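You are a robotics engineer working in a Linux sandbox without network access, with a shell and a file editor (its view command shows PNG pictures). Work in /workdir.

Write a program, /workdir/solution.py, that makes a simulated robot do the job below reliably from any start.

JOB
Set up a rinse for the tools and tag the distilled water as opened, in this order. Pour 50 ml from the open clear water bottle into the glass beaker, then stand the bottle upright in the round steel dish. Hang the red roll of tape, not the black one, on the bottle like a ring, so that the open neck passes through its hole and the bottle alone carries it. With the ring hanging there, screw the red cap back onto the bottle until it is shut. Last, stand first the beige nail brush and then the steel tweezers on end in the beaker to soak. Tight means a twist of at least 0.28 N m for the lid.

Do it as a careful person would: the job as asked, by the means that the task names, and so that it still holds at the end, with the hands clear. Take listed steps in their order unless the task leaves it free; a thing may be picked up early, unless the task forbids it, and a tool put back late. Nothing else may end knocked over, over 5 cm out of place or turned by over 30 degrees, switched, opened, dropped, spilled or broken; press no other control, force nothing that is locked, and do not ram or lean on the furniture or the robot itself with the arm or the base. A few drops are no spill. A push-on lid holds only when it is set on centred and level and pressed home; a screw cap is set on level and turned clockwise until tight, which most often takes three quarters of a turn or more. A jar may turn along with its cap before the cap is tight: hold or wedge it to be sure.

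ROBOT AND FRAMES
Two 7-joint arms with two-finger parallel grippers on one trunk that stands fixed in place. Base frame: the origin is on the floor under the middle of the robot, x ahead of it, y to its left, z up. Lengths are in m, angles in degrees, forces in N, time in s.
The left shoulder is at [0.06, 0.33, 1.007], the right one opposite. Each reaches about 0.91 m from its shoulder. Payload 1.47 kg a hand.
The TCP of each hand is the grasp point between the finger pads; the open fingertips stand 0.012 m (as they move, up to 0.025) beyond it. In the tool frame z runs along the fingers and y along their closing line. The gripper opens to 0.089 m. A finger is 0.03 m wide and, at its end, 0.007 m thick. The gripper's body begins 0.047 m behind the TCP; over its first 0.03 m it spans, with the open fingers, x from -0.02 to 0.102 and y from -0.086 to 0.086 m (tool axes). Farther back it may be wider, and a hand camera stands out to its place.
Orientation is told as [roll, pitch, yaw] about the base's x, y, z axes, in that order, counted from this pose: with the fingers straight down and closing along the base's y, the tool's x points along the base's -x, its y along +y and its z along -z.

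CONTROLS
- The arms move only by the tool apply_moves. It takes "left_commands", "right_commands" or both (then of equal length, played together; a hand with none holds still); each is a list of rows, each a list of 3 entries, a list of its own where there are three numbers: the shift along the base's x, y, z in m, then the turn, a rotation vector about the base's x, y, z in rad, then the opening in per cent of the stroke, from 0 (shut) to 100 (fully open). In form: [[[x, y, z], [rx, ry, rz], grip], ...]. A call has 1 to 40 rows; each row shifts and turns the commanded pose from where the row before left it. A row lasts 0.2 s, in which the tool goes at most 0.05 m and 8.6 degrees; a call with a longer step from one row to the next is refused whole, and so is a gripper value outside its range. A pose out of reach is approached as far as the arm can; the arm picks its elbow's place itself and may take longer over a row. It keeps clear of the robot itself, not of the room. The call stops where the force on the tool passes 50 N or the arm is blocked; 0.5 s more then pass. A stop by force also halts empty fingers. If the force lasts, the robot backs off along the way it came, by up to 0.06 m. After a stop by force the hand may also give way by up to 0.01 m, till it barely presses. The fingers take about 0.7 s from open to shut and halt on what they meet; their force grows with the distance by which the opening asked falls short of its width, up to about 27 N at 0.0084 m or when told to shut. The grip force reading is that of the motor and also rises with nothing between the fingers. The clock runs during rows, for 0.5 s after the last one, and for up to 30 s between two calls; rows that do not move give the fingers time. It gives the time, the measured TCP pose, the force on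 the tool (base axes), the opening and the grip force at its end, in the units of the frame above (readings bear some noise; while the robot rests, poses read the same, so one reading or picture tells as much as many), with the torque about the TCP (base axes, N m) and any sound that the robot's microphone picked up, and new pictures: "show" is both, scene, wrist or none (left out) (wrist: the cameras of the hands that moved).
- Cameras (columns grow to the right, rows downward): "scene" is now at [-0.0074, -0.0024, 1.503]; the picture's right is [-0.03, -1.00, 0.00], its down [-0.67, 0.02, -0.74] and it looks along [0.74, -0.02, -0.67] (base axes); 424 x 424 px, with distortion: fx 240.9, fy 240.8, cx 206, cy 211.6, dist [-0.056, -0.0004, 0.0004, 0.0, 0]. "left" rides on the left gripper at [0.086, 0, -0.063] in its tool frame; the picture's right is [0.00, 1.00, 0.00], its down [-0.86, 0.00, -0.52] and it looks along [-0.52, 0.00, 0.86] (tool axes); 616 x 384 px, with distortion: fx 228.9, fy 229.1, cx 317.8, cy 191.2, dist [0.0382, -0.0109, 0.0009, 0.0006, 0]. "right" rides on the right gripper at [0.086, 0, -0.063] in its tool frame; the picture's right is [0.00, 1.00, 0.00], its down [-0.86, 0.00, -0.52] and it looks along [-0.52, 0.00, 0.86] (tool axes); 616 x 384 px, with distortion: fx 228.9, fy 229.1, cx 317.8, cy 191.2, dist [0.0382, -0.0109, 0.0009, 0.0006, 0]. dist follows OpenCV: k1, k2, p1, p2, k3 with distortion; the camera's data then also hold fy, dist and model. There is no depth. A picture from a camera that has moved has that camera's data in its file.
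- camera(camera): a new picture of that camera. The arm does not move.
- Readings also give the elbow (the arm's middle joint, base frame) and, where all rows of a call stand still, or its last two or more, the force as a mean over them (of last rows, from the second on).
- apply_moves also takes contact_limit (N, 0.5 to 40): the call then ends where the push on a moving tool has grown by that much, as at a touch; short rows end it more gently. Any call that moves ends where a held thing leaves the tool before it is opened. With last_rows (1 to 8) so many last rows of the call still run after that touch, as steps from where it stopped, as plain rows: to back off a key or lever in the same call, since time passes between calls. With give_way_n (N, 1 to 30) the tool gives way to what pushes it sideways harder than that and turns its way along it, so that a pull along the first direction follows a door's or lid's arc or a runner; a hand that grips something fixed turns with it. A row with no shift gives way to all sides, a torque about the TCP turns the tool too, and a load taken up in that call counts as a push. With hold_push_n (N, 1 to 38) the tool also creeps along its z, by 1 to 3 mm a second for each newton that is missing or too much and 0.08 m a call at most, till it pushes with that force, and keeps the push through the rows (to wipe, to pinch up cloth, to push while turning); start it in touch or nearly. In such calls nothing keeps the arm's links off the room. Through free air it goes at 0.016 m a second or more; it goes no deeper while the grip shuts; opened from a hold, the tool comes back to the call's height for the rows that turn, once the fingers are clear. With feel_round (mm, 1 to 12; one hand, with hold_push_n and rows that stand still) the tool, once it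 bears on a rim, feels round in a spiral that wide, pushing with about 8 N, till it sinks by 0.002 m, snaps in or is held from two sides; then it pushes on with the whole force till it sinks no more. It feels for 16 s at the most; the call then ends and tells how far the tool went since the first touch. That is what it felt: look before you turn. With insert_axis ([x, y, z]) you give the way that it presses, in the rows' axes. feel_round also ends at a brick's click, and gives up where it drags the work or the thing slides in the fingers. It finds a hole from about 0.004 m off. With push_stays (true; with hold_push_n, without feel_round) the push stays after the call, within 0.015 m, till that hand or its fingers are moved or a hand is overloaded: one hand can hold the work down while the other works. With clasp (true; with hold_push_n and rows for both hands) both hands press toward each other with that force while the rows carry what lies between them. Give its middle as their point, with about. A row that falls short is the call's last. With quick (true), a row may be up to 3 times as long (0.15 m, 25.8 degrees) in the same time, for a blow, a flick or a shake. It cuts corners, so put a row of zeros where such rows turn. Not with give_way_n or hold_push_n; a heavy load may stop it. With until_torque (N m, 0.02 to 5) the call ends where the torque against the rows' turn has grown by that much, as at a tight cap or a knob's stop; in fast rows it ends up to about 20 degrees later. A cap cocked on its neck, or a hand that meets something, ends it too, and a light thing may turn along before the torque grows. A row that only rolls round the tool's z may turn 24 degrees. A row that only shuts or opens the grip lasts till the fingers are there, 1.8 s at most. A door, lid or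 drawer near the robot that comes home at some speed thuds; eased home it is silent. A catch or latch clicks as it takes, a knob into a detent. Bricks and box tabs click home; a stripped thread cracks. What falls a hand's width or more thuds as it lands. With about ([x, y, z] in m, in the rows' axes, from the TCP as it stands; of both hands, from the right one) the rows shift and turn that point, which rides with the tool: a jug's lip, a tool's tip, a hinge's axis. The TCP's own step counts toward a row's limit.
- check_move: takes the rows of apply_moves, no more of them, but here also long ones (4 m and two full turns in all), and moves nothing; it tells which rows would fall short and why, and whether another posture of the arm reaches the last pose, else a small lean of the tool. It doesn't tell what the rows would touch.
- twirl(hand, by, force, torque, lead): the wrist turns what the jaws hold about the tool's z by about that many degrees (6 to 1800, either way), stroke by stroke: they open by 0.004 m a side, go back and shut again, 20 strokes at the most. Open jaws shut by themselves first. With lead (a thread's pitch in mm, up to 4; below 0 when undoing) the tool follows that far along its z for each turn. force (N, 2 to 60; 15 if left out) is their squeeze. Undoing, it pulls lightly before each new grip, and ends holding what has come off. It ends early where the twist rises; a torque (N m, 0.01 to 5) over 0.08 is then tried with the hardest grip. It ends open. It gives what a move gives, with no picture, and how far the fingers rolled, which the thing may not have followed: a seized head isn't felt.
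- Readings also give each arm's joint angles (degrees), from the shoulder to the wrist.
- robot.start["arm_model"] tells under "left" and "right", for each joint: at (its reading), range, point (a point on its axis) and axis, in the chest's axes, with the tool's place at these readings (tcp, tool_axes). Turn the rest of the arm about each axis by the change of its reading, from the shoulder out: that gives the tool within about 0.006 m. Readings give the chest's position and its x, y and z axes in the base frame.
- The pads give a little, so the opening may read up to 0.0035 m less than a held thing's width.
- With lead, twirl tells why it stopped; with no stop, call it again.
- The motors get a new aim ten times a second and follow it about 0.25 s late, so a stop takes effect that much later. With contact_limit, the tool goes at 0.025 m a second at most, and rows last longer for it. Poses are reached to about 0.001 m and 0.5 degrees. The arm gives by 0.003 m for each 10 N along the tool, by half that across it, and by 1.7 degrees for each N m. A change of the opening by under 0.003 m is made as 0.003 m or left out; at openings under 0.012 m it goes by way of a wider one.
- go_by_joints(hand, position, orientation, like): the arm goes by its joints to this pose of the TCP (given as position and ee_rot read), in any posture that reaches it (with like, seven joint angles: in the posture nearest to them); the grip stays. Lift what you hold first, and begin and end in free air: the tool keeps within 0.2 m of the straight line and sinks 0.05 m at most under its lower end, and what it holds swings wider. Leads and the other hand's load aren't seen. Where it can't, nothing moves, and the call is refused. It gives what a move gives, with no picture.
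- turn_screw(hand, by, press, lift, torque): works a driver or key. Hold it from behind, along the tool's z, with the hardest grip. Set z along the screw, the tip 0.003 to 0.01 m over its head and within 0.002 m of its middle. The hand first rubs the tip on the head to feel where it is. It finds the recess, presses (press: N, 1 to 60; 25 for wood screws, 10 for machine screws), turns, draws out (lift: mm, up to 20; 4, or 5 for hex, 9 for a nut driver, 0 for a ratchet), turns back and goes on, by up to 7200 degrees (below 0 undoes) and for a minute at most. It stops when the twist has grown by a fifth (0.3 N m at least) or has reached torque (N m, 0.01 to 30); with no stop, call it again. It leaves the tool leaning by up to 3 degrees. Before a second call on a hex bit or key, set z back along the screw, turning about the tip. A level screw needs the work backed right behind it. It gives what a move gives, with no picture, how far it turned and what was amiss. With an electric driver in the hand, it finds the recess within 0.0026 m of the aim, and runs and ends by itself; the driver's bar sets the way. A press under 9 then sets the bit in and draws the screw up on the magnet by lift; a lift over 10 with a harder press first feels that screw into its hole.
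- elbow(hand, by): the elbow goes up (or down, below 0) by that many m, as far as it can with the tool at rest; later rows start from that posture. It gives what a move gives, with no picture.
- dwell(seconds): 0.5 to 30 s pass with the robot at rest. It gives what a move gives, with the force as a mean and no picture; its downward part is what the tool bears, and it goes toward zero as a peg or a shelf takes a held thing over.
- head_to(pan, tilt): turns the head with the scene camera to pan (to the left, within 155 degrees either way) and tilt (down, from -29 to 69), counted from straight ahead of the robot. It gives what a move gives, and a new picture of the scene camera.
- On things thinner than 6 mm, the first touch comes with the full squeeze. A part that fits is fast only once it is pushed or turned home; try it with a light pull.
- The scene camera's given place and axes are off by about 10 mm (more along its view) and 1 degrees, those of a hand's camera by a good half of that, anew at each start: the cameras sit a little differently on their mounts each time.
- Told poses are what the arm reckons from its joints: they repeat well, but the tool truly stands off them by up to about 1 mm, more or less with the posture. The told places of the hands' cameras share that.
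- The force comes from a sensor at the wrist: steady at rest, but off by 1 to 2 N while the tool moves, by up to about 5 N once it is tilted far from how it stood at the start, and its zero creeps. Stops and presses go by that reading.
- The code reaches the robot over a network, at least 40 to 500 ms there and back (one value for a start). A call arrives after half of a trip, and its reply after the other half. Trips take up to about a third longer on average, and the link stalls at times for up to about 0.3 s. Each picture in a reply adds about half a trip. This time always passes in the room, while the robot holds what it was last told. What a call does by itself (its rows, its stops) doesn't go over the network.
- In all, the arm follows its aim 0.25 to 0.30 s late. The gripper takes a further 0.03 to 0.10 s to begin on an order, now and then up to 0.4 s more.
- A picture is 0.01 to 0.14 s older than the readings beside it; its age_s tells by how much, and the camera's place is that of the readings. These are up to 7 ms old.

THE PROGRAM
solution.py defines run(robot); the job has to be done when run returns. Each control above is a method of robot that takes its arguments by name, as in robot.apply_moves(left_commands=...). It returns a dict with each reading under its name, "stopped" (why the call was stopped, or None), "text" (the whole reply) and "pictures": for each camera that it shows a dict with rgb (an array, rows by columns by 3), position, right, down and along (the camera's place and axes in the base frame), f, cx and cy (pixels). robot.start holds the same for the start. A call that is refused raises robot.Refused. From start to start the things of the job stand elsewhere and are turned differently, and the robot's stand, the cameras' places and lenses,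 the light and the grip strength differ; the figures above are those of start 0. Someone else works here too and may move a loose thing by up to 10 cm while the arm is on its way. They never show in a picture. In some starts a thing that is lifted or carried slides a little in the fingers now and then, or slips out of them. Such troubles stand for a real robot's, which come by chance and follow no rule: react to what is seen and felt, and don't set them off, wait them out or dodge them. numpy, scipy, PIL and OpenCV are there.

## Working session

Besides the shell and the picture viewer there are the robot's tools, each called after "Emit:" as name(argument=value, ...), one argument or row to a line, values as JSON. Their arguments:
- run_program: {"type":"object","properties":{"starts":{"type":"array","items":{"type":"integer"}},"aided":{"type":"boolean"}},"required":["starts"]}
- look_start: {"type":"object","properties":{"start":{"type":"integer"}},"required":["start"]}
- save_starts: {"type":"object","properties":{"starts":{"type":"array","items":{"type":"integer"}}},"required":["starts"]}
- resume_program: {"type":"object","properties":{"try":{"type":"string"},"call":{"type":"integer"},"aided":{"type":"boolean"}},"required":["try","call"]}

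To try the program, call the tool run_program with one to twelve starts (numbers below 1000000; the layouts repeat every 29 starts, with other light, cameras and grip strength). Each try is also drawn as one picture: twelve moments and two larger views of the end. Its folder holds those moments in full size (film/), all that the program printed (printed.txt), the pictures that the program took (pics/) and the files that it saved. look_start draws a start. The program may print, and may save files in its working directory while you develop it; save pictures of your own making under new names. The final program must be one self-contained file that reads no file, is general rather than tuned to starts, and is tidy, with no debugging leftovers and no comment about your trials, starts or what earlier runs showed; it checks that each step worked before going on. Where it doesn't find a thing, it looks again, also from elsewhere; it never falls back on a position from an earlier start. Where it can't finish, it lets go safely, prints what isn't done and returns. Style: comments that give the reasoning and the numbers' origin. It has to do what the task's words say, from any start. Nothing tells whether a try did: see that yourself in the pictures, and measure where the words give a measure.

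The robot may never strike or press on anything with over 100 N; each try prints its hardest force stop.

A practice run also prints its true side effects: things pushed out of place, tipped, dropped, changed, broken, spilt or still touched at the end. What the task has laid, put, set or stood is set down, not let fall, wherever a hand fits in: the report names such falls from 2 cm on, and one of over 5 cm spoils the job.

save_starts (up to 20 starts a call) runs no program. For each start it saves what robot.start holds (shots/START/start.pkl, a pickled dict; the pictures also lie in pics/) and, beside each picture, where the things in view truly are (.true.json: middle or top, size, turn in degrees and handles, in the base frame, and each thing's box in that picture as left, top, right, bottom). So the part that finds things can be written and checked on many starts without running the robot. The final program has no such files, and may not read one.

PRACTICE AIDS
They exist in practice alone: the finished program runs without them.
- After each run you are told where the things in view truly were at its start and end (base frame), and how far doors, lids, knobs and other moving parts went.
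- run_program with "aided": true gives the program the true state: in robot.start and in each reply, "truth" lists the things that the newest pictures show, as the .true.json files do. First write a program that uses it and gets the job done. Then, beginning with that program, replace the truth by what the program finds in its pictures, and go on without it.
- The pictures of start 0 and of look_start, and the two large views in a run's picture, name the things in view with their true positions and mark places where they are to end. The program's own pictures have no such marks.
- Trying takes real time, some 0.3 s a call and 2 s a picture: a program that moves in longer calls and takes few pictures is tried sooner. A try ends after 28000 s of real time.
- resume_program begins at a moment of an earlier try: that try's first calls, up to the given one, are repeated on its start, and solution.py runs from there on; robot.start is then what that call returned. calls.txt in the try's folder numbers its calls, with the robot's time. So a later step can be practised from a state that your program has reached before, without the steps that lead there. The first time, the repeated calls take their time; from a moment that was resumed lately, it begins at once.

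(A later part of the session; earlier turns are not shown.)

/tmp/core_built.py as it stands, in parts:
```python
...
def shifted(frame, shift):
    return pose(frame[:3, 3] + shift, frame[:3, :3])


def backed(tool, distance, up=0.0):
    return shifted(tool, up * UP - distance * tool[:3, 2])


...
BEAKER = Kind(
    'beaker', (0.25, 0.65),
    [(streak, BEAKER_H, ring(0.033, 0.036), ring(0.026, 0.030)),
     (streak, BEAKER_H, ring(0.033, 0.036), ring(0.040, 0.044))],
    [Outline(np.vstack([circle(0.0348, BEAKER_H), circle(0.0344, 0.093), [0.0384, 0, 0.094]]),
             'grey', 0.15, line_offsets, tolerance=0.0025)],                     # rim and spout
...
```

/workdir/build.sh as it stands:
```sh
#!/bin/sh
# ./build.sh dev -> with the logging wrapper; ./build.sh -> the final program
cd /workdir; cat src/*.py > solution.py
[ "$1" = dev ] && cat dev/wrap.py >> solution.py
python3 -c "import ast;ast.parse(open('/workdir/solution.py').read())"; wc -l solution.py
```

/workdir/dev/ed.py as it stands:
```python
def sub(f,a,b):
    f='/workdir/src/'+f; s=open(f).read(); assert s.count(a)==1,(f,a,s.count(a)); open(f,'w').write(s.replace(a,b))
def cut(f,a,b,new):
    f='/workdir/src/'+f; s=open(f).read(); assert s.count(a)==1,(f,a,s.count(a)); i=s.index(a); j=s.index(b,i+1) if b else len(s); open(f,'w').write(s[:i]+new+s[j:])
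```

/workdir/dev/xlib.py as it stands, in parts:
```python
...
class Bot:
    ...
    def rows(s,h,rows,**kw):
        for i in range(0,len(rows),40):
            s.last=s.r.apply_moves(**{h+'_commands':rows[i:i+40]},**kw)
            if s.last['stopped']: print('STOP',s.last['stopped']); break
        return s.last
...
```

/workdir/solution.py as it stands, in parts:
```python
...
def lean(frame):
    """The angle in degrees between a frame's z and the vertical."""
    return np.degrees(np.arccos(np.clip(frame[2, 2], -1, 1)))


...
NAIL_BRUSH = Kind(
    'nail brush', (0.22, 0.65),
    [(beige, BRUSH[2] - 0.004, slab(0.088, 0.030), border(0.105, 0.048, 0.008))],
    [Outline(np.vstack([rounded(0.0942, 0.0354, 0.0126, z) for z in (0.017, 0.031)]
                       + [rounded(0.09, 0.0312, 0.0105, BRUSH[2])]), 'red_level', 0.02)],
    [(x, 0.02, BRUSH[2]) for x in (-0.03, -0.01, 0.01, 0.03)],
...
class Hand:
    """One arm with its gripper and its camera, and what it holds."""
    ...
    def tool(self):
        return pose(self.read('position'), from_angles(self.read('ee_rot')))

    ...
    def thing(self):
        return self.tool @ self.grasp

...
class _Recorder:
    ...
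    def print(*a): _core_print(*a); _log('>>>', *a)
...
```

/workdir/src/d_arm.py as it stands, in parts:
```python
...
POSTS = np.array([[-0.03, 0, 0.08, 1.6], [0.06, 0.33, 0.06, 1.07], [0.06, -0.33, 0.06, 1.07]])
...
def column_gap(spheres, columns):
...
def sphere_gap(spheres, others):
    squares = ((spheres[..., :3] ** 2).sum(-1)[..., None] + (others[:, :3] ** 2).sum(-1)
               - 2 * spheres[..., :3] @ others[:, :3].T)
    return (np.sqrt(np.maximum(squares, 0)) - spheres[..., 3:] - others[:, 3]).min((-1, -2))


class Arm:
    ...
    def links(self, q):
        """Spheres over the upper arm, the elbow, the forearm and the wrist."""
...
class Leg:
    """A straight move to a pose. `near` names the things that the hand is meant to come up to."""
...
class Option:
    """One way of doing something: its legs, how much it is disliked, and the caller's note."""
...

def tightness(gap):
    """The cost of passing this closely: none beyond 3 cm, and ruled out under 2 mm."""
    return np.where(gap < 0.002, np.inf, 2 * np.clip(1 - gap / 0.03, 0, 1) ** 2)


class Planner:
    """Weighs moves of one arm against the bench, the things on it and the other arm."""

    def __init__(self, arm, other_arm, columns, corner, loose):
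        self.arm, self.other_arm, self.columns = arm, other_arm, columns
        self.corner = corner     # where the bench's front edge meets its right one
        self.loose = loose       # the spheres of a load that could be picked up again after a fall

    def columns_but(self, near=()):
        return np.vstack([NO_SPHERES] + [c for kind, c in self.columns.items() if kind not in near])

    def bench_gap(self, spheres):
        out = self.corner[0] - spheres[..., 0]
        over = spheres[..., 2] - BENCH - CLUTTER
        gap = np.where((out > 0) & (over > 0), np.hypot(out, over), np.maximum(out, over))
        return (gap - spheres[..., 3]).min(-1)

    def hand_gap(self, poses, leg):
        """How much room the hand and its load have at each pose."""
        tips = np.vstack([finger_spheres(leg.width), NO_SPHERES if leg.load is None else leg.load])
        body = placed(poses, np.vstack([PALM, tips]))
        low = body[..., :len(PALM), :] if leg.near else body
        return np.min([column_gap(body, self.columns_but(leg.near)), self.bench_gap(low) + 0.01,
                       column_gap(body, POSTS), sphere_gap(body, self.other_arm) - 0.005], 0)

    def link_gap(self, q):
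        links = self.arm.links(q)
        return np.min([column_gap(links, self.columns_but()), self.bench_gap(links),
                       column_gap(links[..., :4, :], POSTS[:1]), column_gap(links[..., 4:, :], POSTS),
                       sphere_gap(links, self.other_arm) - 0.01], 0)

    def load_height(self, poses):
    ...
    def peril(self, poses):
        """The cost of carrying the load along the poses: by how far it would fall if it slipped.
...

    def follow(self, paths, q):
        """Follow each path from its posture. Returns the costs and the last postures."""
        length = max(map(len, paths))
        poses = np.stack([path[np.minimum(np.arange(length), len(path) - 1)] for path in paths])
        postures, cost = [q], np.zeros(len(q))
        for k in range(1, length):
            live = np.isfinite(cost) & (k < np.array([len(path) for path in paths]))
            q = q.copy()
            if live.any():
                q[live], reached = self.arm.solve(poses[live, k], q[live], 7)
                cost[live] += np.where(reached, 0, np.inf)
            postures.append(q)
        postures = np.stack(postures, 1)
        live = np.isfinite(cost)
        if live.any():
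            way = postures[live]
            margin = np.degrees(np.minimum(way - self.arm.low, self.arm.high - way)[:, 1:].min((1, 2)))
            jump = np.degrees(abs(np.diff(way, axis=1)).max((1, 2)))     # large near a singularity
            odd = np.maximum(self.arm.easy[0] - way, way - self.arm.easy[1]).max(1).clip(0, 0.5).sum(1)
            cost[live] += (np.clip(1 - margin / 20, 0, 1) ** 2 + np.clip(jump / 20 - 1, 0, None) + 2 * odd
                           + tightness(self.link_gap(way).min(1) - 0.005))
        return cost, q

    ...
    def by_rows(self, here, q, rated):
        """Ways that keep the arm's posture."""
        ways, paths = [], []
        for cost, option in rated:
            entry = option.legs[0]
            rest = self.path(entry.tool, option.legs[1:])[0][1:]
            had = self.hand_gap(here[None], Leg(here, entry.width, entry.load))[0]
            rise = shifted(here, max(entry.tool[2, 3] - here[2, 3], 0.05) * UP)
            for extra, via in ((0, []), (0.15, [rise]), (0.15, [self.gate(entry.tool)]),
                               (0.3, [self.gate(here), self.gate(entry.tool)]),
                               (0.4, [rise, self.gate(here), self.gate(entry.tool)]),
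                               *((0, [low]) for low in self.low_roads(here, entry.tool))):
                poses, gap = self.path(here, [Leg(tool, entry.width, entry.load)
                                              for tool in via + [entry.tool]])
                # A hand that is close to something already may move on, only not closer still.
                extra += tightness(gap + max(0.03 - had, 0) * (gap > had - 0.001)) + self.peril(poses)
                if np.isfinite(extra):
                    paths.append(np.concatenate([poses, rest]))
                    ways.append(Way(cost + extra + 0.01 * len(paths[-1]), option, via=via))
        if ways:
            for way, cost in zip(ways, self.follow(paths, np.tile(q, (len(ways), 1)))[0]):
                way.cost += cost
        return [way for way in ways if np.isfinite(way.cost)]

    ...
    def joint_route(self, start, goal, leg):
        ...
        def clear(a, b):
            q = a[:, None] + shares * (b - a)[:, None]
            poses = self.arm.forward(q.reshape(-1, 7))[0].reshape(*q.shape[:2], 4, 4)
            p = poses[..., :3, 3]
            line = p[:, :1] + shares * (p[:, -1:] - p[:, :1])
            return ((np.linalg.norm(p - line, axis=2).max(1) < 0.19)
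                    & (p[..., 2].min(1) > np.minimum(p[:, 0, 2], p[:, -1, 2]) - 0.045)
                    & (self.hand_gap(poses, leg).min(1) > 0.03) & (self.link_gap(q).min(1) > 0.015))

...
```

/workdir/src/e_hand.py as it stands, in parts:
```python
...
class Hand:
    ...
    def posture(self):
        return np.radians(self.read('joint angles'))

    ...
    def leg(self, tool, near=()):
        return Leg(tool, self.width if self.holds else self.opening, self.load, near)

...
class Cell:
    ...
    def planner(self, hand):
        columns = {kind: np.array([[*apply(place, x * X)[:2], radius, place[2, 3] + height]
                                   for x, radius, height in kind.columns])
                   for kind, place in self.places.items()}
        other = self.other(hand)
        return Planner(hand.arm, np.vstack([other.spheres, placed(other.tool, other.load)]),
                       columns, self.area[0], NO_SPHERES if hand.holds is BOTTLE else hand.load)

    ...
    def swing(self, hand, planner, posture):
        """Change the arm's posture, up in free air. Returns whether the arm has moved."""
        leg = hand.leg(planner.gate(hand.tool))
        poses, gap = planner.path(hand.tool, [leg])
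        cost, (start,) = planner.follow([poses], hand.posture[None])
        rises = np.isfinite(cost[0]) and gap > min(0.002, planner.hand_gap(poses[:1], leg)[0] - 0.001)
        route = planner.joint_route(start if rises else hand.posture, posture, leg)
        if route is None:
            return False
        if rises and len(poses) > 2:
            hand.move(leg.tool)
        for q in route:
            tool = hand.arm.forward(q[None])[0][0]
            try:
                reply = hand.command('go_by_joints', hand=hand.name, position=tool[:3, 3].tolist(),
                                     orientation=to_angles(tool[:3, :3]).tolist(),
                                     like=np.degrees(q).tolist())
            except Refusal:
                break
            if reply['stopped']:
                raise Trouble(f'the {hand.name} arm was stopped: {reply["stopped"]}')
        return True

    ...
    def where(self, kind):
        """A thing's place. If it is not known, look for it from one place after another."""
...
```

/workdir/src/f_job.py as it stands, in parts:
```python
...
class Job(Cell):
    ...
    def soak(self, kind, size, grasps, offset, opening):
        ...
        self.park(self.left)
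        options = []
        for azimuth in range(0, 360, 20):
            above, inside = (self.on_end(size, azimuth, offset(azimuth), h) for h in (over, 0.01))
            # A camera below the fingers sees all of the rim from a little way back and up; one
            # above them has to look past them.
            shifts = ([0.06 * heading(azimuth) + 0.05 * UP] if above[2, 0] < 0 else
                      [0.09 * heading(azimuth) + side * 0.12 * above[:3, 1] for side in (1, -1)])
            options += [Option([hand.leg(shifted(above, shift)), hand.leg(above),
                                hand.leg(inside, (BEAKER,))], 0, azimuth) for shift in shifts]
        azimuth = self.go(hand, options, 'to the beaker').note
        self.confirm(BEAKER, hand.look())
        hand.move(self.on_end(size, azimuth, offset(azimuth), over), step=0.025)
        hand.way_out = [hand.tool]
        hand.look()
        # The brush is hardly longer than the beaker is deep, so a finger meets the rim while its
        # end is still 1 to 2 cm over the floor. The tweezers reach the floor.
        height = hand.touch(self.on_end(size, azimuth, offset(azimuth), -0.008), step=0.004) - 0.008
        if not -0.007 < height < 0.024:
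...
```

```bash
cd /workdir/dev; export OMP_NUM_THREADS=1 OPENBLAS_NUM_THREADS=1; python3 - <<'E'
from ed import *
cut('d_arm.py','def tightness(gap):','class Planner:','''def tightness(gap, had=1.0):
    """The cost of passing this closely: none beyond 3 cm, and ruled out under 2 mm.

    An arm that `had` little room to begin with may move on, only not closer still.
    """
    gap = gap + max(0.03 - had, 0) * (gap > had - 0.001)
    return np.where(gap < 0.002, np.inf, 2 * np.clip(1 - gap / 0.03, 0, 1) ** 2)


''')
sub('d_arm.py','''        return np.min([column_gap(links, self.columns_but()), self.bench_gap(links),
                       column_gap(links[..., :4, :], POSTS[:1]), column_gap(links[..., 4:, :], POSTS),
                       sphere_gap(links, self.other_arm) - 0.01], 0)
''','''        return np.min([column_gap(links, self.columns_but()), self.bench_gap(links),
                       column_gap(links[..., :4, :], POSTS[:1]), column_gap(links[..., 4:, :], POSTS),
                       sphere_gap(links, self.other_arm) - 0.01], 0) - 0.005
''')
sub('d_arm.py','''    def follow(self, paths, q):
''','''    def follow(self, paths, q, had=1.0):
''')
sub('d_arm.py','tightness(self.link_gap(way).min(1) - 0.005))','tightness(self.link_gap(way).min(1), had))')
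sub('d_arm.py','''                # A hand that is close to something already may move on, only not closer still.
                extra += tightness(gap + max(0.03 - had, 0) * (gap > had - 0.001)) + self.peril(poses)
''','''                extra += tightness(gap, had) + self.peril(poses)
''')
sub('d_arm.py','''            for way, cost in zip(ways, self.follow(paths, np.tile(q, (len(ways), 1)))[0]):
''','''            costs, _ = self.follow(paths, np.tile(q, (len(ways), 1)), self.link_gap(q))
            for way, cost in zip(ways, costs):
''')
sub('d_arm.py','(self.link_gap(q).min(1) > 0.015))','(self.link_gap(q).min(1) > 0.01))')
sub('e_hand.py','''        cost, (start,) = planner.follow([poses], hand.posture[None])
        rises = np.isfinite(cost[0]) and gap > min(0.002, planner.hand_gap(poses[:1], leg)[0] - 0.001)
''','''        (cost,), (start,) = planner.follow([poses], hand.posture[None], planner.link_gap(hand.posture))
        rises = np.isfinite(cost + tightness(gap, planner.hand_gap(poses[:1], leg)[0]))
''')
sub('f_job.py','''            options += [Option([hand.leg(shifted(above, shift)), hand.leg(above),
                                hand.leg(inside, (BEAKER,))], 0, azimuth) for shift in shifts]
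''','''            options += [Option([hand.leg(shifted(above, shift)), hand.leg(above), hand.leg(inside, (BEAKER,)),
                                Leg(backed(inside, 0.06, 0.06), opening, near=(BEAKER,))], 0, azimuth)
                        for shift in shifts]
''')
E
P=bot,red,cap,nai,twe W=330 sh all.sh | grep -v "'tweezers'\] \['done"; sh all.sh | cut -d' ' -f1,5,9,12-
```

```text
0 cpu 10 t 378 calls 182 swings 2 ml 50 ['laid bottle', 'laid red tape', 'laid cap', 'laid nail brush', 'laid tweezers'] ['done']
1 cpu 13 t 377 calls 183 swings 1 ml 51 ['laid bottle', 'laid red tape', 'laid cap', 'laid nail brush', 'laid tweezers'] ['done']
2 cpu 10 t 381 calls 181 swings 0 ml 51 ['laid bottle', 'laid red tape', 'laid cap', 'laid nail brush', 'laid tweezers'] ['done']
3 cpu 10 t 374 calls 177 swings 0 ml 47 ['laid bottle', 'laid red tape', 'laid cap', 'laid nail brush', 'laid tweezers'] ['done']
4 cpu 11 t 385 calls 184 swings 4 ml 44 ['laid bottle', 'laid red tape', 'laid cap', 'laid nail brush', 'laid tweezers'] ['done']
5 cpu 10 t 385 calls 181 swings 1 ml 51 ['laid bottle', 'laid red tape', 'laid cap', 'laid nail brush', 'laid tweezers'] ['done']
6 cpu 9 t 379 calls 186 swings 1 ml 53 ['laid bottle', 'laid red tape', 'laid cap', 'laid nail brush', 'laid tweezers'] ['done']
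7 cpu 10 t 392 calls 193 swings 6 ml 50 ['laid bottle', 'laid red tape', 'laid cap', 'laid nail brush', 'laid tweezers'] ['done']
8 cpu 11 t 377 calls 184 swings 0 ml 51 ['laid bottle', 'laid red tape', 'laid cap', 'laid nail brush', 'laid tweezers'] ['done']
9 cpu 13 t 379 calls 182 swings 2 ml 51 ['laid bottle', 'laid red tape', 'laid cap', 'laid nail brush', 'laid tweezers'] ['done']
10 cpu 12 t 377 calls 180 swings 0 ml 48 ['laid bottle', 'laid red tape', 'laid cap', 'laid nail brush', 'laid tweezers'] ['done']
11 cpu 12 t 376 calls 177 swings 0 ml 44 ['laid bottle', 'laid red tape', 'laid cap', 'laid nail brush', 'laid tweezers'] ['done']
12 cpu 9 t 378 calls 185 swings 2 ml 50 ['laid bottle', 'laid red tape', 'laid cap', 'laid nail brush', 'laid tweezers'] ['done']
13 cpu 9 t 373 calls 181 swings 0 ml 50 ['laid bottle', 'laid red tape', 'laid cap', 'laid nail brush', 'laid tweezers'] ['done']
14 cpu 11 t 380 calls 181 swings 0 ml 52 ['laid bottle', 'laid red tape', 'laid cap', 'laid nail brush', 'laid tweezers'] ['done']
15 cpu 11 t 370 calls 182 swings 0 ml 50 ['laid bottle', 'laid red tape', 'laid cap', 'laid nail brush', 'laid tweezers'] ['done']
16 cpu 9 t 375 calls 182 swings 2 ml 50 ['laid bottle', 'laid red tape', 'laid cap', 'laid nail brush', 'laid tweezers'] ['done']
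17 cpu 13 t 380 calls 184 swings 2 ml 51 ['laid bottle', 'laid red tape', 'laid cap', 'laid nail brush', 'laid tweezers'] ['done']
18 cpu 9 t 379 calls 182 swings 0 ml 49 ['laid bottle', 'laid red tape', 'laid cap', 'laid nail brush', 'laid tweezers'] ['done']
19 cpu 12 t 387 calls 188 swings 4 ml 51 ['laid bottle', 'laid red tape', 'laid cap', 'laid nail brush', 'laid tweezers'] ['done']
20 cpu 10 t 373 calls 182 swings 0 ml 49 ['laid bottle', 'laid red tape', 'laid cap', 'laid nail brush', 'laid tweezers'] ['done']
21 cpu 12 t 376 calls 185 swings 2 ml 51 ['laid bottle', 'laid red tape', 'laid cap', 'laid nail brush', 'laid tweezers'] ['done']
22 cpu 11 t 378 calls 186 swings 1 ml 51 ['laid bottle', 'laid red tape', 'laid cap', 'laid nail brush', 'laid tweezers'] ['done']
23 cpu 11 t 384 calls 192 swings 3 ml 49 ['laid bottle', 'laid red tape', 'laid cap', 'laid nail brush', 'laid tweezers'] ['done']
24 cpu 10 t 366 calls 180 swings 1 ml 49 ['laid bottle', 'laid red tape', 'laid cap', 'laid nail brush', 'laid tweezers'] ['done']
25 cpu 11 t 375 calls 182 swings 4 ml 47 ['laid bottle', 'laid red tape', 'laid cap', 'laid nail brush', 'laid tweezers'] ['done']
26 cpu 14 t 374 calls 178 swings 0 ml 48 ['laid bottle', 'laid red tape', 'laid cap', 'laid nail brush', 'laid tweezers'] ['done']
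27 cpu 8 t 385 calls 180 swings 0 ml 49 ['laid bottle', 'laid red tape', 'laid cap', 'laid nail brush', 'laid tweezers'] ['done']
28 cpu 9 t 377 calls 187 swings 2 ml 52 ['laid bottle', 'laid red tape', 'laid cap', 'laid nail brush', 'laid tweezers'] ['done']
0 275 0 na: t10 hi2.4 max0.16 edge0.08 tw: t9 hi3.4 max0.11 edge0.09 [] ['done']
1 301 1 na: t9 hi3.4 max0.11 edge0.06 tw: t20 hi8.7 max0.34 edge0.05 ['laid tweezers'] ['done']
2 274 0 na: t11 hi2.8 max0.11 edge0.13 tw: t10 hi3.6 max0.11 edge0.12 [] ['done']
3 279 0 na: t9 hi3.4 max0.11 edge0.09 tw: t9 hi3.0 max0.11 edge0.20 [] ['done']
4 283 4 na: t9 hi3.6 max0.11 edge0.16 tw: t12 hi3.0 max0.11 edge0.12 [] ['done']
5 273 0 na: t8 hi3.4 max0.11 edge0.07 tw: t9 hi6.4 max0.20 edge0.05 [] ['done']
6 283 0 na: t10 hi6.4 max0.16 edge0.19 tw: t11 hi4.6 max0.11 edge0.13 [] ['done']
7 281 1 na: t11 hi2.4 max0.16 edge0.04 tw: t12 hi3.0 max0.11 edge0.05 [] ['done']
8 273 0 na: t9 hi4.8 max0.16 edge0.13 tw: t9 hi3.4 max0.11 edge0.14 [] ['done']
9 275 0 na: t9 hi4.8 max0.16 edge0.14 tw: t10 hi3.6 max0.11 edge0.13 [] ['done']
10 270 0 na: t9 hi3.4 max0.11 edge0.20 tw: t8 hi3.4 max0.11 edge0.21 [] ['done']
11 272 0 na: t8 hi3.4 max0.16 edge0.13 tw: t8 hi3.4 max0.11 edge0.05 [] ['done']
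12 276 0 na: t11 hi2.4 max0.16 edge0.14 tw: t11 hi4.6 max0.11 edge0.10 [] ['done']
13 273 0 na: t9 hi3.4 max0.11 edge0.17 tw: t9 hi3.4 max0.11 edge0.14 [] ['done']
14 266 0 na: t9 hi4.6 max0.16 edge0.03 tw: t9 hi4.2 max0.16 edge0.03 [] ['done']
15 286 0 na: t11 hi2.4 max0.16 edge0.02 tw: t11 hi3.0 max0.11 edge-0.09 [] ['done']
16 276 0 na: t10 hi5.8 max0.16 edge0.14 tw: t10 hi4.2 max0.11 edge0.09 [] ['done']
17 279 2 na: t9 hi5.2 max0.16 edge0.17 tw: t8 hi3.2 max0.11 edge0.21 [] ['done']
18 275 0 na: t9 hi3.4 max0.11 edge0.23 tw: t9 hi3.4 max0.11 edge0.21 [] ['done']
19 279 2 na: t8 hi3.4 max0.16 edge0.13 tw: t9 hi3.4 max0.11 edge0.14 [] ['done']
20 283 2 na: t10 hi5.6 max0.16 edge0.10 tw: t14 hi11.5 max0.34 edge0.01 [] ['done']
21 281 1 na: t9 hi3.6 max0.11 edge0.12 tw: t12 hi2.6 max0.11 edge0.18 [] ['done']
22 284 1 na: t10 hi4.2 max0.11 edge0.11 tw: t11 hi8.4 max0.20 edge0.07 [] ['done']
23 275 1 na: t8 hi3.0 max0.11 edge0.08 tw: t9 hi3.4 max0.11 edge0.05 [] ['done']
24 277 1 na: t10 hi3.8 max0.11 edge0.12 tw: t9 hi3.6 max0.11 edge0.09 [] ['done']
25 291 7 na: t9 hi3.4 max0.11 edge0.06 tw: t12 hi8.7 max0.34 edge0.04 [] ['done']
26 277 0 na: t11 hi2.8 max0.11 edge0.07 tw: t9 hi3.6 max0.11 edge0.05 [] ['done']
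27 281 0 na: t8 hi3.4 max0.16 edge0.07 tw: t9 hi3.2 max0.11 edge0.18 [] ['done']
28 280 2 na: t8 hi3.8 max0.16 edge0.07 tw: t9 hi3.4 max0.11 edge0.08 [] ['done']
```

```bash
cd /workdir; cat > dev/e_slip.py <<'E'

# ---- experiment: let a load go part-way through its carry, to practise the recovery
_SLIPS = {NAIL_BRUSH}
_play = Hand.play
def _play2(self, rows, **options):
    kind = self.holds
    if kind in _SLIPS and not options:
        if not hasattr(self, 'fuse'): self.fuse = np.random.default_rng(int(self.tool[0, 3] * 1e5)).integers(3, 34)
        if self.fuse < len(rows):
            _SLIPS.discard(kind); still = [0, 0, 0]; n = self.fuse; del self.fuse
            if n: _play(self, rows[:n])
            print('FORCED DROP at', self.thing[:3, 3].round(3), 'lean', round(lean(self.thing)))
            return _play(self, [[still, still, 70]] * 3 + [[still, still, 0]] * 5)
        self.fuse -= len(rows)
    return _play(self, rows, **options)
Hand.play = _play2
E
./build.sh dev; cat dev/e_slip.py >> solution.py
```

```text
2171 solution.py
```

Emit:
run_program(
  starts=[220,221,222,223,224,225,226,227],
  aided=true,
)

```text
start 220: the program ran to its end; ended at 327 s after 203 calls; force stops 0; side effects: beaker tipped; spilled 10 ml or g; beaker was pushed out of place; brush is still touched; beaker is still touched; something was spilt; picture: runs/018_start220/film.png
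truly, at the start (base frame, m): distilled water bottle middle [0.602, -0.012, 0.871], turned 60.0 degrees; lab beaker middle [0.718, -0.141, 0.797], turned -84.0 degrees; parts dish top [0.665, 0.22, 0.764], turned -90.0 degrees; insulating tape middle [0.531, 0.355, 0.759], turned -24.0 degrees; nail brush middle [0.739, -0.32, 0.767], turned -20.0 degrees; beaker top [0.718, -0.143, 0.754], turned -84.0 degrees; tweezers middle [0.686, -0.435, 0.754], turned -155.0 degrees
truly, at the end (base frame, m): distilled water bottle middle [0.667, 0.218, 0.885], turned 59.0 degrees; lab beaker middle [0.606, -0.462, 1.079], turned 64.0 degrees; parts dish top [0.665, 0.22, 0.764], turned -90.0 degrees; insulating tape middle [0.667, 0.218, 0.975], turned -61.0 degrees; nail brush middle [0.596, -0.459, 1.079], turned -34.0 degrees; beaker top [0.643, -0.48, 1.065], turned 64.0 degrees; tweezers middle [0.686, -0.435, 0.754], turned -155.0 degrees; lid middle [0.667, 0.218, 1.0], turned 156.0 degrees; insulating tape middle [0.625, 0.46, 0.759], turned -90.0 degrees; soldering iron middle [0.823, 0.422, 0.788], turned -90.0 degrees; steel parts dish middle [0.665, 0.22, 0.771], turned -90.0 degrees; rechargeable battery middle [0.791, -0.484, 0.757], turned -76.0 degrees; rechargeable battery middle [0.798, -0.406, 0.757], turned -81.0 degrees; rechargeable battery middle [0.812, -0.445, 0.757], turned -98.0 degrees; rechargeable battery middle [0.806, -0.523, 0.757], turned -101.0 degrees; iron stand middle [0.822, 0.417, 0.773], turned -90.0 degrees
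truly, parts that move: soldering station switch turns from 0 (shut) to 44 (open) degrees: -0 at the start, -0 to -0 on the way, -0 at the end; copy socket jaw slides from 0 (shut) to 5 (open) mm: 0 at the start, 0 to 0 on the way, 0 at the end; tester dial turns from 0 (shut) to 180 (open) degrees: 0 at the start, 0 to 0 on the way, 0 at the end; tester bay spring slides from 0 (shut) to 4 (open) mm: -0 at the start, -0 to -0 on the way, -0 at the end; check button slides from 0 (shut) to 3 (open) mm: -0 at the start, -0 to -0 on the way, -0 at the end; copy socket lever turns from 0 (shut) to 80 (open) degrees: 0 at the start, 0 to 0 on the way, 0 at the end; write button slides from 0 (shut) to 3 (open) mm: -0 at the start, -0 to -0 on the way, -0 at the end; fume fan switch turns from 0 (shut) to 44 (open) degrees: -0 at the start, -0 to -0 on the way, -0 at the end
poured 55 ml
FORCED DROP at [ 0.723 -0.255  0.875] lean 50
stand the nail brush in the beaker: the nail brush slipped out of the fingers
stand the nail brush in the beaker: lost sight of the beaker
stand the nail brush in the beaker: the right hand has no free way to look
stand the nail brush in the beaker: the right hand has no free way to look
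stand the nail brush in the beaker: the right hand has no free way to look
stand the nail brush in the beaker: the right hand has no free way to look
stand the nail brush in the beaker: the right hand has no free way to look
not done: stand the nail brush in the beaker; stand the tweezers in the beaker

start 221: the program ran to its end; ended at 364 s after 219 calls; force stops 0; side effects: none; picture: runs/018_start221/film.png
truly, at the start (base frame, m): distilled water bottle middle [0.689, 0.099, 0.871], turned 123.0 degrees; lab beaker middle [0.72, -0.1, 0.797], turned -159.0 degrees; parts dish top [0.573, 0.288, 0.764], turned 90.0 degrees; insulating tape middle [0.545, 0.441, 0.759], turned 92.0 degrees; nail brush middle [0.712, -0.308, 0.767], turned -45.0 degrees; beaker top [0.718, -0.1, 0.754], turned -159.0 degrees; tweezers middle [0.564, -0.361, 0.754], turned -67.0 degrees; lid middle [0.57, 0.12, 0.761], turned -90.0 degrees
truly, at the end (base frame, m): distilled water bottle middle [0.578, 0.288, 0.885], turned 145.0 degrees; lab beaker middle [0.721, -0.098, 0.797], turned -159.0 degrees; parts dish top [0.573, 0.288, 0.764], turned 90.0 degrees; insulating tape middle [0.578, 0.288, 0.975], turned -35.0 degrees; nail brush middle [0.724, -0.09, 0.801], turned -125.0 degrees; beaker top [0.719, -0.099, 0.754], turned -159.0 degrees; tweezers middle [0.704, -0.119, 0.814], turned 60.0 degrees; lid middle [0.578, 0.288, 1.0], turned -175.0 degrees; insulating tape middle [0.625, 0.46, 0.759], turned -90.0 degrees; steel parts dish middle [0.573, 0.288, 0.771], turned 90.0 degrees; soldering iron middle [0.823, 0.422, 0.788], turned -90.0 degrees; rechargeable battery middle [0.791, -0.484, 0.757], turned -76.0 degrees; rechargeable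 battery middle [0.798, -0.406, 0.757], turned -81.0 degrees; rechargeable battery middle [0.812, -0.445, 0.757], turned -98.0 degrees; rechargeable battery middle [0.806, -0.523, 0.757], turned -101.0 degrees; iron stand middle [0.822, 0.417, 0.773], turned -90.0 degrees
truly, parts that move: soldering station switch turns from 0 (shut) to 44 (open) degrees: -0 at the start, -0 to -0 on the way, -0 at the end; copy socket jaw slides from 0 (shut) to 5 (open) mm: 0 at the start, 0 to 0 on the way, 0 at the end; tester dial turns from 0 (shut) to 180 (open) degrees: 0 at the start, 0 to 0 on the way, 0 at the end; tester bay spring slides from 0 (shut) to 4 (open) mm: -0 at the start, -0 to -0 on the way, -0 at the end; copy socket lever turns from 0 (shut) to 80 (open) degrees: 0 at the start, 0 to 0 on the way, 0 at the end; eraser timer dial turns from 0 (shut) to 270 (open) degrees: 0 at the start, 0 to 0 on the way, 0 at the end; check button slides from 0 (shut) to 3 (open) mm: -0 at the start, -0 to -0 on the way, -0 at the end; temperature dial turns from 0 (shut) to 270 (open) degrees: 0 at the start, 0 to 0 on the way, 0 at the end
poured 53 ml
stand the bottle in the dish: lost sight of the dish
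FORCED DROP at [ 0.711 -0.31   0.796] lean 0
stand the nail brush in the beaker: the nail brush slipped out of the fingers
stand the nail brush in the beaker: the nail brush did not come down to the floor of the beaker
done

start 222: the program ran to its end; ended at 354 s after 194 calls; force stops 0; side effects: beaker was pushed out of place; picture: runs/018_start222/film.png
truly, at the start (base frame, m): distilled water bottle middle [0.596, -0.015, 0.871], turned 170.0 degrees; lab beaker middle [0.63, -0.128, 0.797], turned -119.0 degrees; parts dish top [0.597, 0.279, 0.764], turned -81.0 degrees; insulating tape middle [0.535, 0.482, 0.759], turned 176.0 degrees; nail brush middle [0.728, -0.107, 0.767], turned 116.0 degrees; beaker top [0.629, -0.129, 0.754], turned -119.0 degrees; tweezers middle [0.549, -0.455, 0.754], turned -164.0 degrees
truly, at the end (base frame, m): distilled water bottle middle [0.6, 0.284, 0.885], turned -171.0 degrees; lab beaker middle [0.616, -0.183, 0.797], turned -125.0 degrees; parts dish top [0.597, 0.279, 0.764], turned -81.0 degrees; insulating tape middle [0.599, 0.284, 0.975], turned 129.0 degrees; nail brush middle [0.62, -0.178, 0.802], turned 8.0 degrees; beaker top [0.615, -0.184, 0.754], turned -125.0 degrees; tweezers middle [0.613, -0.21, 0.814], turned 59.0 degrees; lid middle [0.6, 0.284, 1.0], turned 96.0 degrees; insulating tape middle [0.625, 0.46, 0.759], turned -90.0 degrees; steel parts dish middle [0.597, 0.279, 0.771], turned -81.0 degrees; soldering iron middle [0.823, 0.422, 0.788], turned -90.0 degrees; rechargeable battery middle [0.791, -0.484, 0.757], turned -76.0 degrees; rechargeable battery middle [0.798, -0.406, 0.757], turned -81.0 degrees; rechargeable battery middle [0.812,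 -0.445, 0.757], turned -98.0 degrees; rechargeable battery middle [0.806, -0.523, 0.757], turned -101.0 degrees; iron stand middle [0.822, 0.417, 0.773], turned -90.0 degrees
truly, parts that move: soldering station switch turns from 0 (shut) to 44 (open) degrees: -0 at the start, -0 to -0 on the way, -0 at the end; copy socket jaw slides from 0 (shut) to 5 (open) mm: 0 at the start, 0 to 0 on the way, 0 at the end; tester dial turns from 0 (shut) to 180 (open) degrees: 0 at the start, 0 to 0 on the way, 0 at the end; tester bay spring slides from 0 (shut) to 4 (open) mm: -0 at the start, -0 to -0 on the way, -0 at the end; copy socket lever turns from 0 (shut) to 80 (open) degrees: 0 at the start, 0 to 0 on the way, 0 at the end; check button slides from 0 (shut) to 3 (open) mm: -0 at the start, -0 to -0 on the way, -0 at the end; write button slides from 0 (shut) to 3 (open) mm: -0 at the start, -0 to -0 on the way, -0 at the end; temperature dial turns from 0 (shut) to 270 (open) degrees: 0 at the start, 0 to 0 on the way, 0 at the end
poured 52 ml
FORCED DROP at [ 0.624 -0.105  0.812] lean 90
stand the nail brush in the beaker: the beaker had been moved
done

start 223: the program ran to its end; ended at 368 s after 216 calls; force stops 0; side effects: none; picture: runs/018_start223/film.png
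truly, at the start (base frame, m): distilled water bottle middle [0.711, -0.003, 0.871], turned -83.0 degrees; lab beaker middle [0.597, -0.224, 0.797], turned -101.0 degrees; parts dish top [0.598, 0.303, 0.764], turned 163.0 degrees; insulating tape middle [0.531, 0.513, 0.759], turned 106.0 degrees; nail brush middle [0.719, -0.214, 0.767], turned -109.0 degrees; beaker top [0.597, -0.226, 0.754], turned -101.0 degrees; tweezers middle [0.592, -0.047, 0.754], turned 64.0 degrees; lid middle [0.57, 0.12, 0.761], turned -90.0 degrees
truly, at the end (base frame, m): distilled water bottle middle [0.6, 0.305, 0.885], turned -64.0 degrees; lab beaker middle [0.596, -0.221, 0.797], turned -97.0 degrees; parts dish top [0.598, 0.303, 0.764], turned 164.0 degrees; insulating tape middle [0.6, 0.305, 0.975], turned 26.0 degrees; nail brush middle [0.597, -0.214, 0.802], turned 65.0 degrees; beaker top [0.596, -0.223, 0.754], turned -97.0 degrees; tweezers middle [0.582, -0.23, 0.808], turned -47.0 degrees; lid middle [0.6, 0.305, 1.0], turned 169.0 degrees; insulating tape middle [0.625, 0.46, 0.759], turned -90.0 degrees; steel parts dish middle [0.598, 0.303, 0.771], turned 164.0 degrees; soldering iron middle [0.822, 0.422, 0.788], turned -90.0 degrees; rechargeable battery middle [0.791, -0.484, 0.757], turned -76.0 degrees; rechargeable battery middle [0.798, -0.406, 0.757], turned -81.0 degrees; rechargeable battery middle [0.812, -0.445, 0.757], turned -98.0 degrees; rechargeable battery middle [0.806, -0.523, 0.757], turned -101.0 degrees; iron stand middle [0.822, 0.418, 0.773], turned -90.0 degrees
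truly, parts that move: soldering station switch turns from 0 (shut) to 44 (open) degrees: -0 at the start, -0 to -0 on the way, -0 at the end; copy socket jaw slides from 0 (shut) to 5 (open) mm: 0 at the start, 0 to 0 on the way, 0 at the end; tester dial turns from 0 (shut) to 180 (open) degrees: 0 at the start, 0 to 0 on the way, 0 at the end; tester bay spring slides from 0 (shut) to 4 (open) mm: -0 at the start, -0 to -0 on the way, -0 at the end; write button slides from 0 (shut) to 3 (open) mm: -0 at the start, -0 to -0 on the way, -0 at the end; check button slides from 0 (shut) to 3 (open) mm: -0 at the start, -0 to -0 on the way, -0 at the end; copy socket lever turns from 0 (shut) to 80 (open) degrees: 0 at the start, 0 to 0 on the way, 0 at the end; eraser timer dial turns from 0 (shut) to 270 (open) degrees: 0 at the start, 0 to 0 on the way, 0 at the end
poured 51 ml
stand the bottle in the dish: lost sight of the dish
FORCED DROP at [ 0.634 -0.256  0.926] lean 80
stand the nail brush in the beaker: the nail brush slipped out of the fingers
done

start 224: the program ran to its end; ended at 571 s after 301 calls; force stops 0; side effects: brush on the floor; picture: runs/018_start224/film.png
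truly, at the start (base frame, m): distilled water bottle middle [0.667, -0.096, 0.871], turned 61.0 degrees; lab beaker middle [0.623, -0.205, 0.797], turned 74.0 degrees; parts dish top [0.585, 0.286, 0.764], turned 174.0 degrees; insulating tape middle [0.595, 0.568, 0.759], turned 111.0 degrees; nail brush middle [0.486, -0.149, 0.767], turned 147.0 degrees; beaker top [0.624, -0.203, 0.754], turned 74.0 degrees; tweezers middle [0.489, -0.309, 0.754], turned 84.0 degrees; lid middle [0.52, 0.12, 0.761], turned -90.0 degrees
truly, at the end (base frame, m): distilled water bottle middle [0.584, 0.286, 0.885], turned 100.0 degrees; lab beaker middle [0.623, -0.205, 0.797], turned 74.0 degrees; parts dish top [0.585, 0.286, 0.764], turned 174.0 degrees; insulating tape middle [0.584, 0.286, 0.975], turned 100.0 degrees; nail brush middle [0.007, -0.309, 0.018], turned -163.0 degrees; beaker top [0.624, -0.203, 0.754], turned 74.0 degrees; tweezers middle [0.489, -0.309, 0.754], turned 84.0 degrees; lid middle [0.584, 0.286, 1.0], turned 168.0 degrees; insulating tape middle [0.575, 0.46, 0.759], turned -90.0 degrees; rechargeable battery middle [0.741, -0.484, 0.757], turned -76.0 degrees; rechargeable battery middle [0.748, -0.406, 0.757], turned -81.0 degrees; rechargeable battery middle [0.762, -0.445, 0.757], turned -98.0 degrees; second charger bay spring middle [0.796, -0.356, 0.784], slid to -0.0 (shut 0.0, open 0.004); rechargeable battery middle [0.756, -0.523, 0.757], turned -101.0 degrees; first charger bay spring middle [0.796, -0.314, 0.784], slid to -0.0 (shut 0.0, open 0.004); steel parts dish middle [0.585, 0.286, 0.771], turned 174.0 degrees
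truly, parts that move: soldering station switch turns from 0 (shut) to 44 (open) degrees: -0 at the start, -0 to -0 on the way, -0 at the end; copy socket jaw slides from 0 (shut) to 5 (open) mm: 0 at the start, 0 to 0 on the way, 0 at the end; tester dial turns from 0 (shut) to 180 (open) degrees: 0 at the start, 0 to 0 on the way, 0 at the end; tester bay spring slides from 0 (shut) to 4 (open) mm: -0 at the start, -0 to -0 on the way, -0 at the end; write button slides from 0 (shut) to 3 (open) mm: -0 at the start, -0 to -0 on the way, -0 at the end; check button slides from 0 (shut) to 3 (open) mm: -0 at the start, -0 to -0 on the way, -0 at the end; copy socket lever turns from 0 (shut) to 80 (open) degrees: 0 at the start, 0 to 0 on the way, 0 at the end; first charger bay spring slides from 0 (shut) to 4 (open) mm: -0 at the start, -0 to -0 on the way, -0 at the end
poured 59 ml
FORCED DROP at [ 0.556 -0.246  0.846] lean 48
stand the nail brush in the beaker: the nail brush slipped out of the fingers
stand the nail brush in the beaker: found no nail brush anywhere
stand the nail brush in the beaker: found no nail brush anywhere
stand the nail brush in the beaker: found no nail brush anywhere
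stand the nail brush in the beaker: found no nail brush anywhere
stand the nail brush in the beaker: found no nail brush anywhere
stand the nail brush in the beaker: found no nail brush anywhere
not done: stand the nail brush in the beaker; stand the tweezers in the beaker

start 225: the program ran to its end; ended at 402 s after 199 calls; force stops 0; side effects: none; picture: runs/018_start225/film.png
truly, at the start (base frame, m): distilled water bottle middle [0.485, -0.033, 0.871], turned 68.0 degrees; lab beaker middle [0.545, -0.28, 0.797], turned -51.0 degrees; parts dish top [0.615, 0.17, 0.764], turned -90.0 degrees; insulating tape middle [0.575, 0.309, 0.759], turned -91.0 degrees; nail brush middle [0.535, -0.427, 0.767], turned 109.0 degrees; beaker top [0.546, -0.281, 0.754], turned -51.0 degrees; tweezers middle [0.52, -0.15, 0.754], turned 25.0 degrees
truly, at the end (base frame, m): distilled water bottle middle [0.619, 0.176, 0.885], turned 68.0 degrees; lab beaker middle [0.545, -0.28, 0.797], turned -51.0 degrees; parts dish top [0.615, 0.17, 0.764], turned -90.0 degrees; insulating tape middle [0.619, 0.175, 0.975], turned -112.0 degrees; nail brush middle [0.546, -0.275, 0.801], turned 72.0 degrees; beaker top [0.546, -0.281, 0.754], turned -51.0 degrees; tweezers middle [0.541, -0.306, 0.814], turned 80.0 degrees; lid middle [0.619, 0.176, 1.0], turned 157.0 degrees; insulating tape middle [0.575, 0.41, 0.759], turned -90.0 degrees; soldering iron middle [0.773, 0.372, 0.788], turned -90.0 degrees; rechargeable battery middle [0.748, -0.456, 0.757], turned -81.0 degrees; second charger bay spring middle [0.796, -0.406, 0.784], slid to -0.0 (shut 0.0, open 0.004); rechargeable battery middle [0.741, -0.534, 0.757], turned -76.0 degrees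; first charger bay spring middle [0.796, -0.364, 0.784], slid to -0.0 (shut 0.0, open 0.004); rechargeable battery middle [0.762, -0.495, 0.757], turned -98.0 degrees; iron stand middle [0.772, 0.367, 0.773], turned -90.0 degrees
truly, parts that move: soldering station switch turns from 0 (shut) to 44 (open) degrees: -0 at the start, -0 to -0 on the way, -0 at the end; temperature dial turns from 0 (shut) to 270 (open) degrees: 0 at the start, 0 to 0 on the way, 0 at the end; copy socket lever turns from 0 (shut) to 80 (open) degrees: 0 at the start, 0 to 0 on the way, 0 at the end; copy socket jaw slides from 0 (shut) to 5 (open) mm: 0 at the start, 0 to 0 on the way, 0 at the end; write button slides from 0 (shut) to 3 (open) mm: -0 at the start, -0 to -0 on the way, -0 at the end; tester bay spring slides from 0 (shut) to 4 (open) mm: -0 at the start, -0 to -0 on the way, -0 at the end; fume fan switch turns from 0 (shut) to 44 (open) degrees: -0 at the start, -0 to -0 on the way, -0 at the end; first charger bay spring slides from 0 (shut) to 4 (open) mm: -0 at the start, -0 to -0 on the way, -0 at the end
poured 48 ml
FORCED DROP at [ 0.54  -0.428  0.808] lean 2
stand the nail brush in the beaker: the nail brush slipped out of the fingers
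done

start 226: the program ran to its end; ended at 357 s after 204 calls; force stops 0; side effects: none; picture: runs/018_start226/film.png
truly, at the start (base frame, m): distilled water bottle middle [0.693, 0.038, 0.871], turned -24.0 degrees; lab beaker middle [0.549, -0.283, 0.797], turned -79.0 degrees; parts dish top [0.58, 0.284, 0.764], turned 103.0 degrees; insulating tape middle [0.718, 0.366, 0.759], turned -101.0 degrees; nail brush middle [0.657, -0.155, 0.767], turned 68.0 degrees; beaker top [0.549, -0.285, 0.754], turned -79.0 degrees; tweezers middle [0.69, -0.053, 0.754], turned 165.0 degrees
truly, at the end (base frame, m): distilled water bottle middle [0.583, 0.284, 0.885], turned 5.0 degrees; lab beaker middle [0.549, -0.283, 0.797], turned -79.0 degrees; parts dish top [0.58, 0.284, 0.764], turned 103.0 degrees; insulating tape middle [0.583, 0.284, 0.976], turned -135.0 degrees; nail brush middle [0.552, -0.295, 0.801], turned 140.0 degrees; tweezers middle [0.539, -0.271, 0.814], turned 76.0 degrees; lid middle [0.583, 0.284, 1.0], turned 169.0 degrees; insulating tape middle [0.625, 0.46, 0.759], turned -90.0 degrees; steel parts dish middle [0.58, 0.284, 0.771], turned 103.0 degrees; soldering iron middle [0.822, 0.422, 0.788], turned -90.0 degrees; rechargeable battery middle [0.791, -0.484, 0.757], turned -76.0 degrees; rechargeable battery middle [0.798, -0.406, 0.757], turned -81.0 degrees; rechargeable battery middle [0.812, -0.445, 0.757], turned -98.0 degrees; rechargeable battery middle [0.806, -0.523, 0.757], turned -101.0 degrees; iron stand middle [0.822, 0.417, 0.773], turned -90.0 degrees; second charger bay spring middle [0.846, -0.356, 0.784], slid to -0.0 (shut 0.0, open 0.004)
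truly, parts that move: soldering station switch turns from 0 (shut) to 44 (open) degrees: -0 at the start, -0 to -0 on the way, -0 at the end; copy socket jaw slides from 0 (shut) to 5 (open) mm: 0 at the start, 0 to 0 on the way, 0 at the end; tester dial turns from 0 (shut) to 180 (open) degrees: 0 at the start, 0 to 0 on the way, 0 at the end; tester bay spring slides from 0 (shut) to 4 (open) mm: -0 at the start, -0 to -0 on the way, -0 at the end; check button slides from 0 (shut) to 3 (open) mm: -0 at the start, -0 to -0 on the way, -0 at the end; eraser timer dial turns from 0 (shut) to 270 (open) degrees: 0 at the start, 0 to 0 on the way, 0 at the end; copy socket lever turns from 0 (shut) to 80 (open) degrees: 0 at the start, 0 to 0 on the way, 0 at the end; fume fan switch turns from 0 (shut) to 44 (open) degrees: -0 at the start, -0 to -0 on the way, -0 at the end
poured 53 ml
FORCED DROP at [ 0.654 -0.336  0.888] lean 76
stand the nail brush in the beaker: the nail brush slipped out of the fingers
done

start 227: the program ran to its end; ended at 323 s after 196 calls; force stops 0; side effects: none; picture: runs/018_start227/film.png
truly, at the start (base frame, m): distilled water bottle middle [0.509, 0.018, 0.871], turned -105.0 degrees; lab beaker middle [0.54, -0.131, 0.797], turned -73.0 degrees; parts dish top [0.615, 0.22, 0.764], turned -90.0 degrees; insulating tape middle [0.492, 0.37, 0.759], turned -152.0 degrees; nail brush middle [0.645, -0.194, 0.767], turned -45.0 degrees; beaker top [0.541, -0.133, 0.754], turned -73.0 degrees; tweezers middle [0.627, -0.362, 0.754], turned -20.0 degrees; lid middle [0.52, 0.12, 0.761], turned -90.0 degrees
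truly, at the end (base frame, m): distilled water bottle middle [0.618, 0.219, 0.885], turned -105.0 degrees; lab beaker middle [0.539, -0.127, 0.797], turned -64.0 degrees; parts dish top [0.615, 0.22, 0.764], turned -90.0 degrees; insulating tape middle [0.618, 0.219, 0.975], turned 45.0 degrees; nail brush middle [0.538, -0.119, 0.801], turned -9.0 degrees; beaker top [0.54, -0.128, 0.754], turned -64.0 degrees; tweezers middle [0.543, -0.153, 0.814], turned 82.0 degrees; lid middle [0.618, 0.219, 1.0], turned -176.0 degrees; insulating tape middle [0.575, 0.46, 0.759], turned -90.0 degrees; soldering iron middle [0.773, 0.422, 0.788], turned -90.0 degrees; rechargeable battery middle [0.741, -0.484, 0.757], turned -76.0 degrees; rechargeable battery middle [0.748, -0.406, 0.757], turned -81.0 degrees; rechargeable battery middle [0.762, -0.445, 0.757], turned -98.0 degrees; second charger bay spring middle [0.796, -0.356, 0.784], slid to -0.0 (shut 0.0, open 0.004); iron stand middle [0.772, 0.417, 0.773], turned -90.0 degrees; rechargeable battery middle [0.756, -0.523, 0.757], turned -101.0 degrees
truly, parts that move: soldering station switch turns from 0 (shut) to 44 (open) degrees: -0 at the start, -0 to -0 on the way, -0 at the end; copy socket jaw slides from 0 (shut) to 5 (open) mm: 0 at the start, 0 to 0 on the way, 0 at the end; tester dial turns from 0 (shut) to 180 (open) degrees: 0 at the start, 0 to 0 on the way, 0 at the end; tester bay spring slides from 0 (shut) to 4 (open) mm: -0 at the start, -0 to -0 on the way, -0 at the end; copy socket lever turns from 0 (shut) to 80 (open) degrees: 0 at the start, 0 to 0 on the way, 0 at the end; write button slides from 0 (shut) to 3 (open) mm: -0 at the start, -0 to -0 on the way, -0 at the end; fume fan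 switch turns from 0 (shut) to 44 (open) degrees: -0 at the start, -0 to -0 on the way, -0 at the end; temperature dial turns from 0 (shut) to 270 (open) degrees: 0 at the start, 0 to 0 on the way, 0 at the end
poured 47 ml
FORCED DROP at [ 0.649 -0.217  0.91 ] lean 89
stand the nail brush in the beaker: the nail brush slipped out of the fingers
done
```

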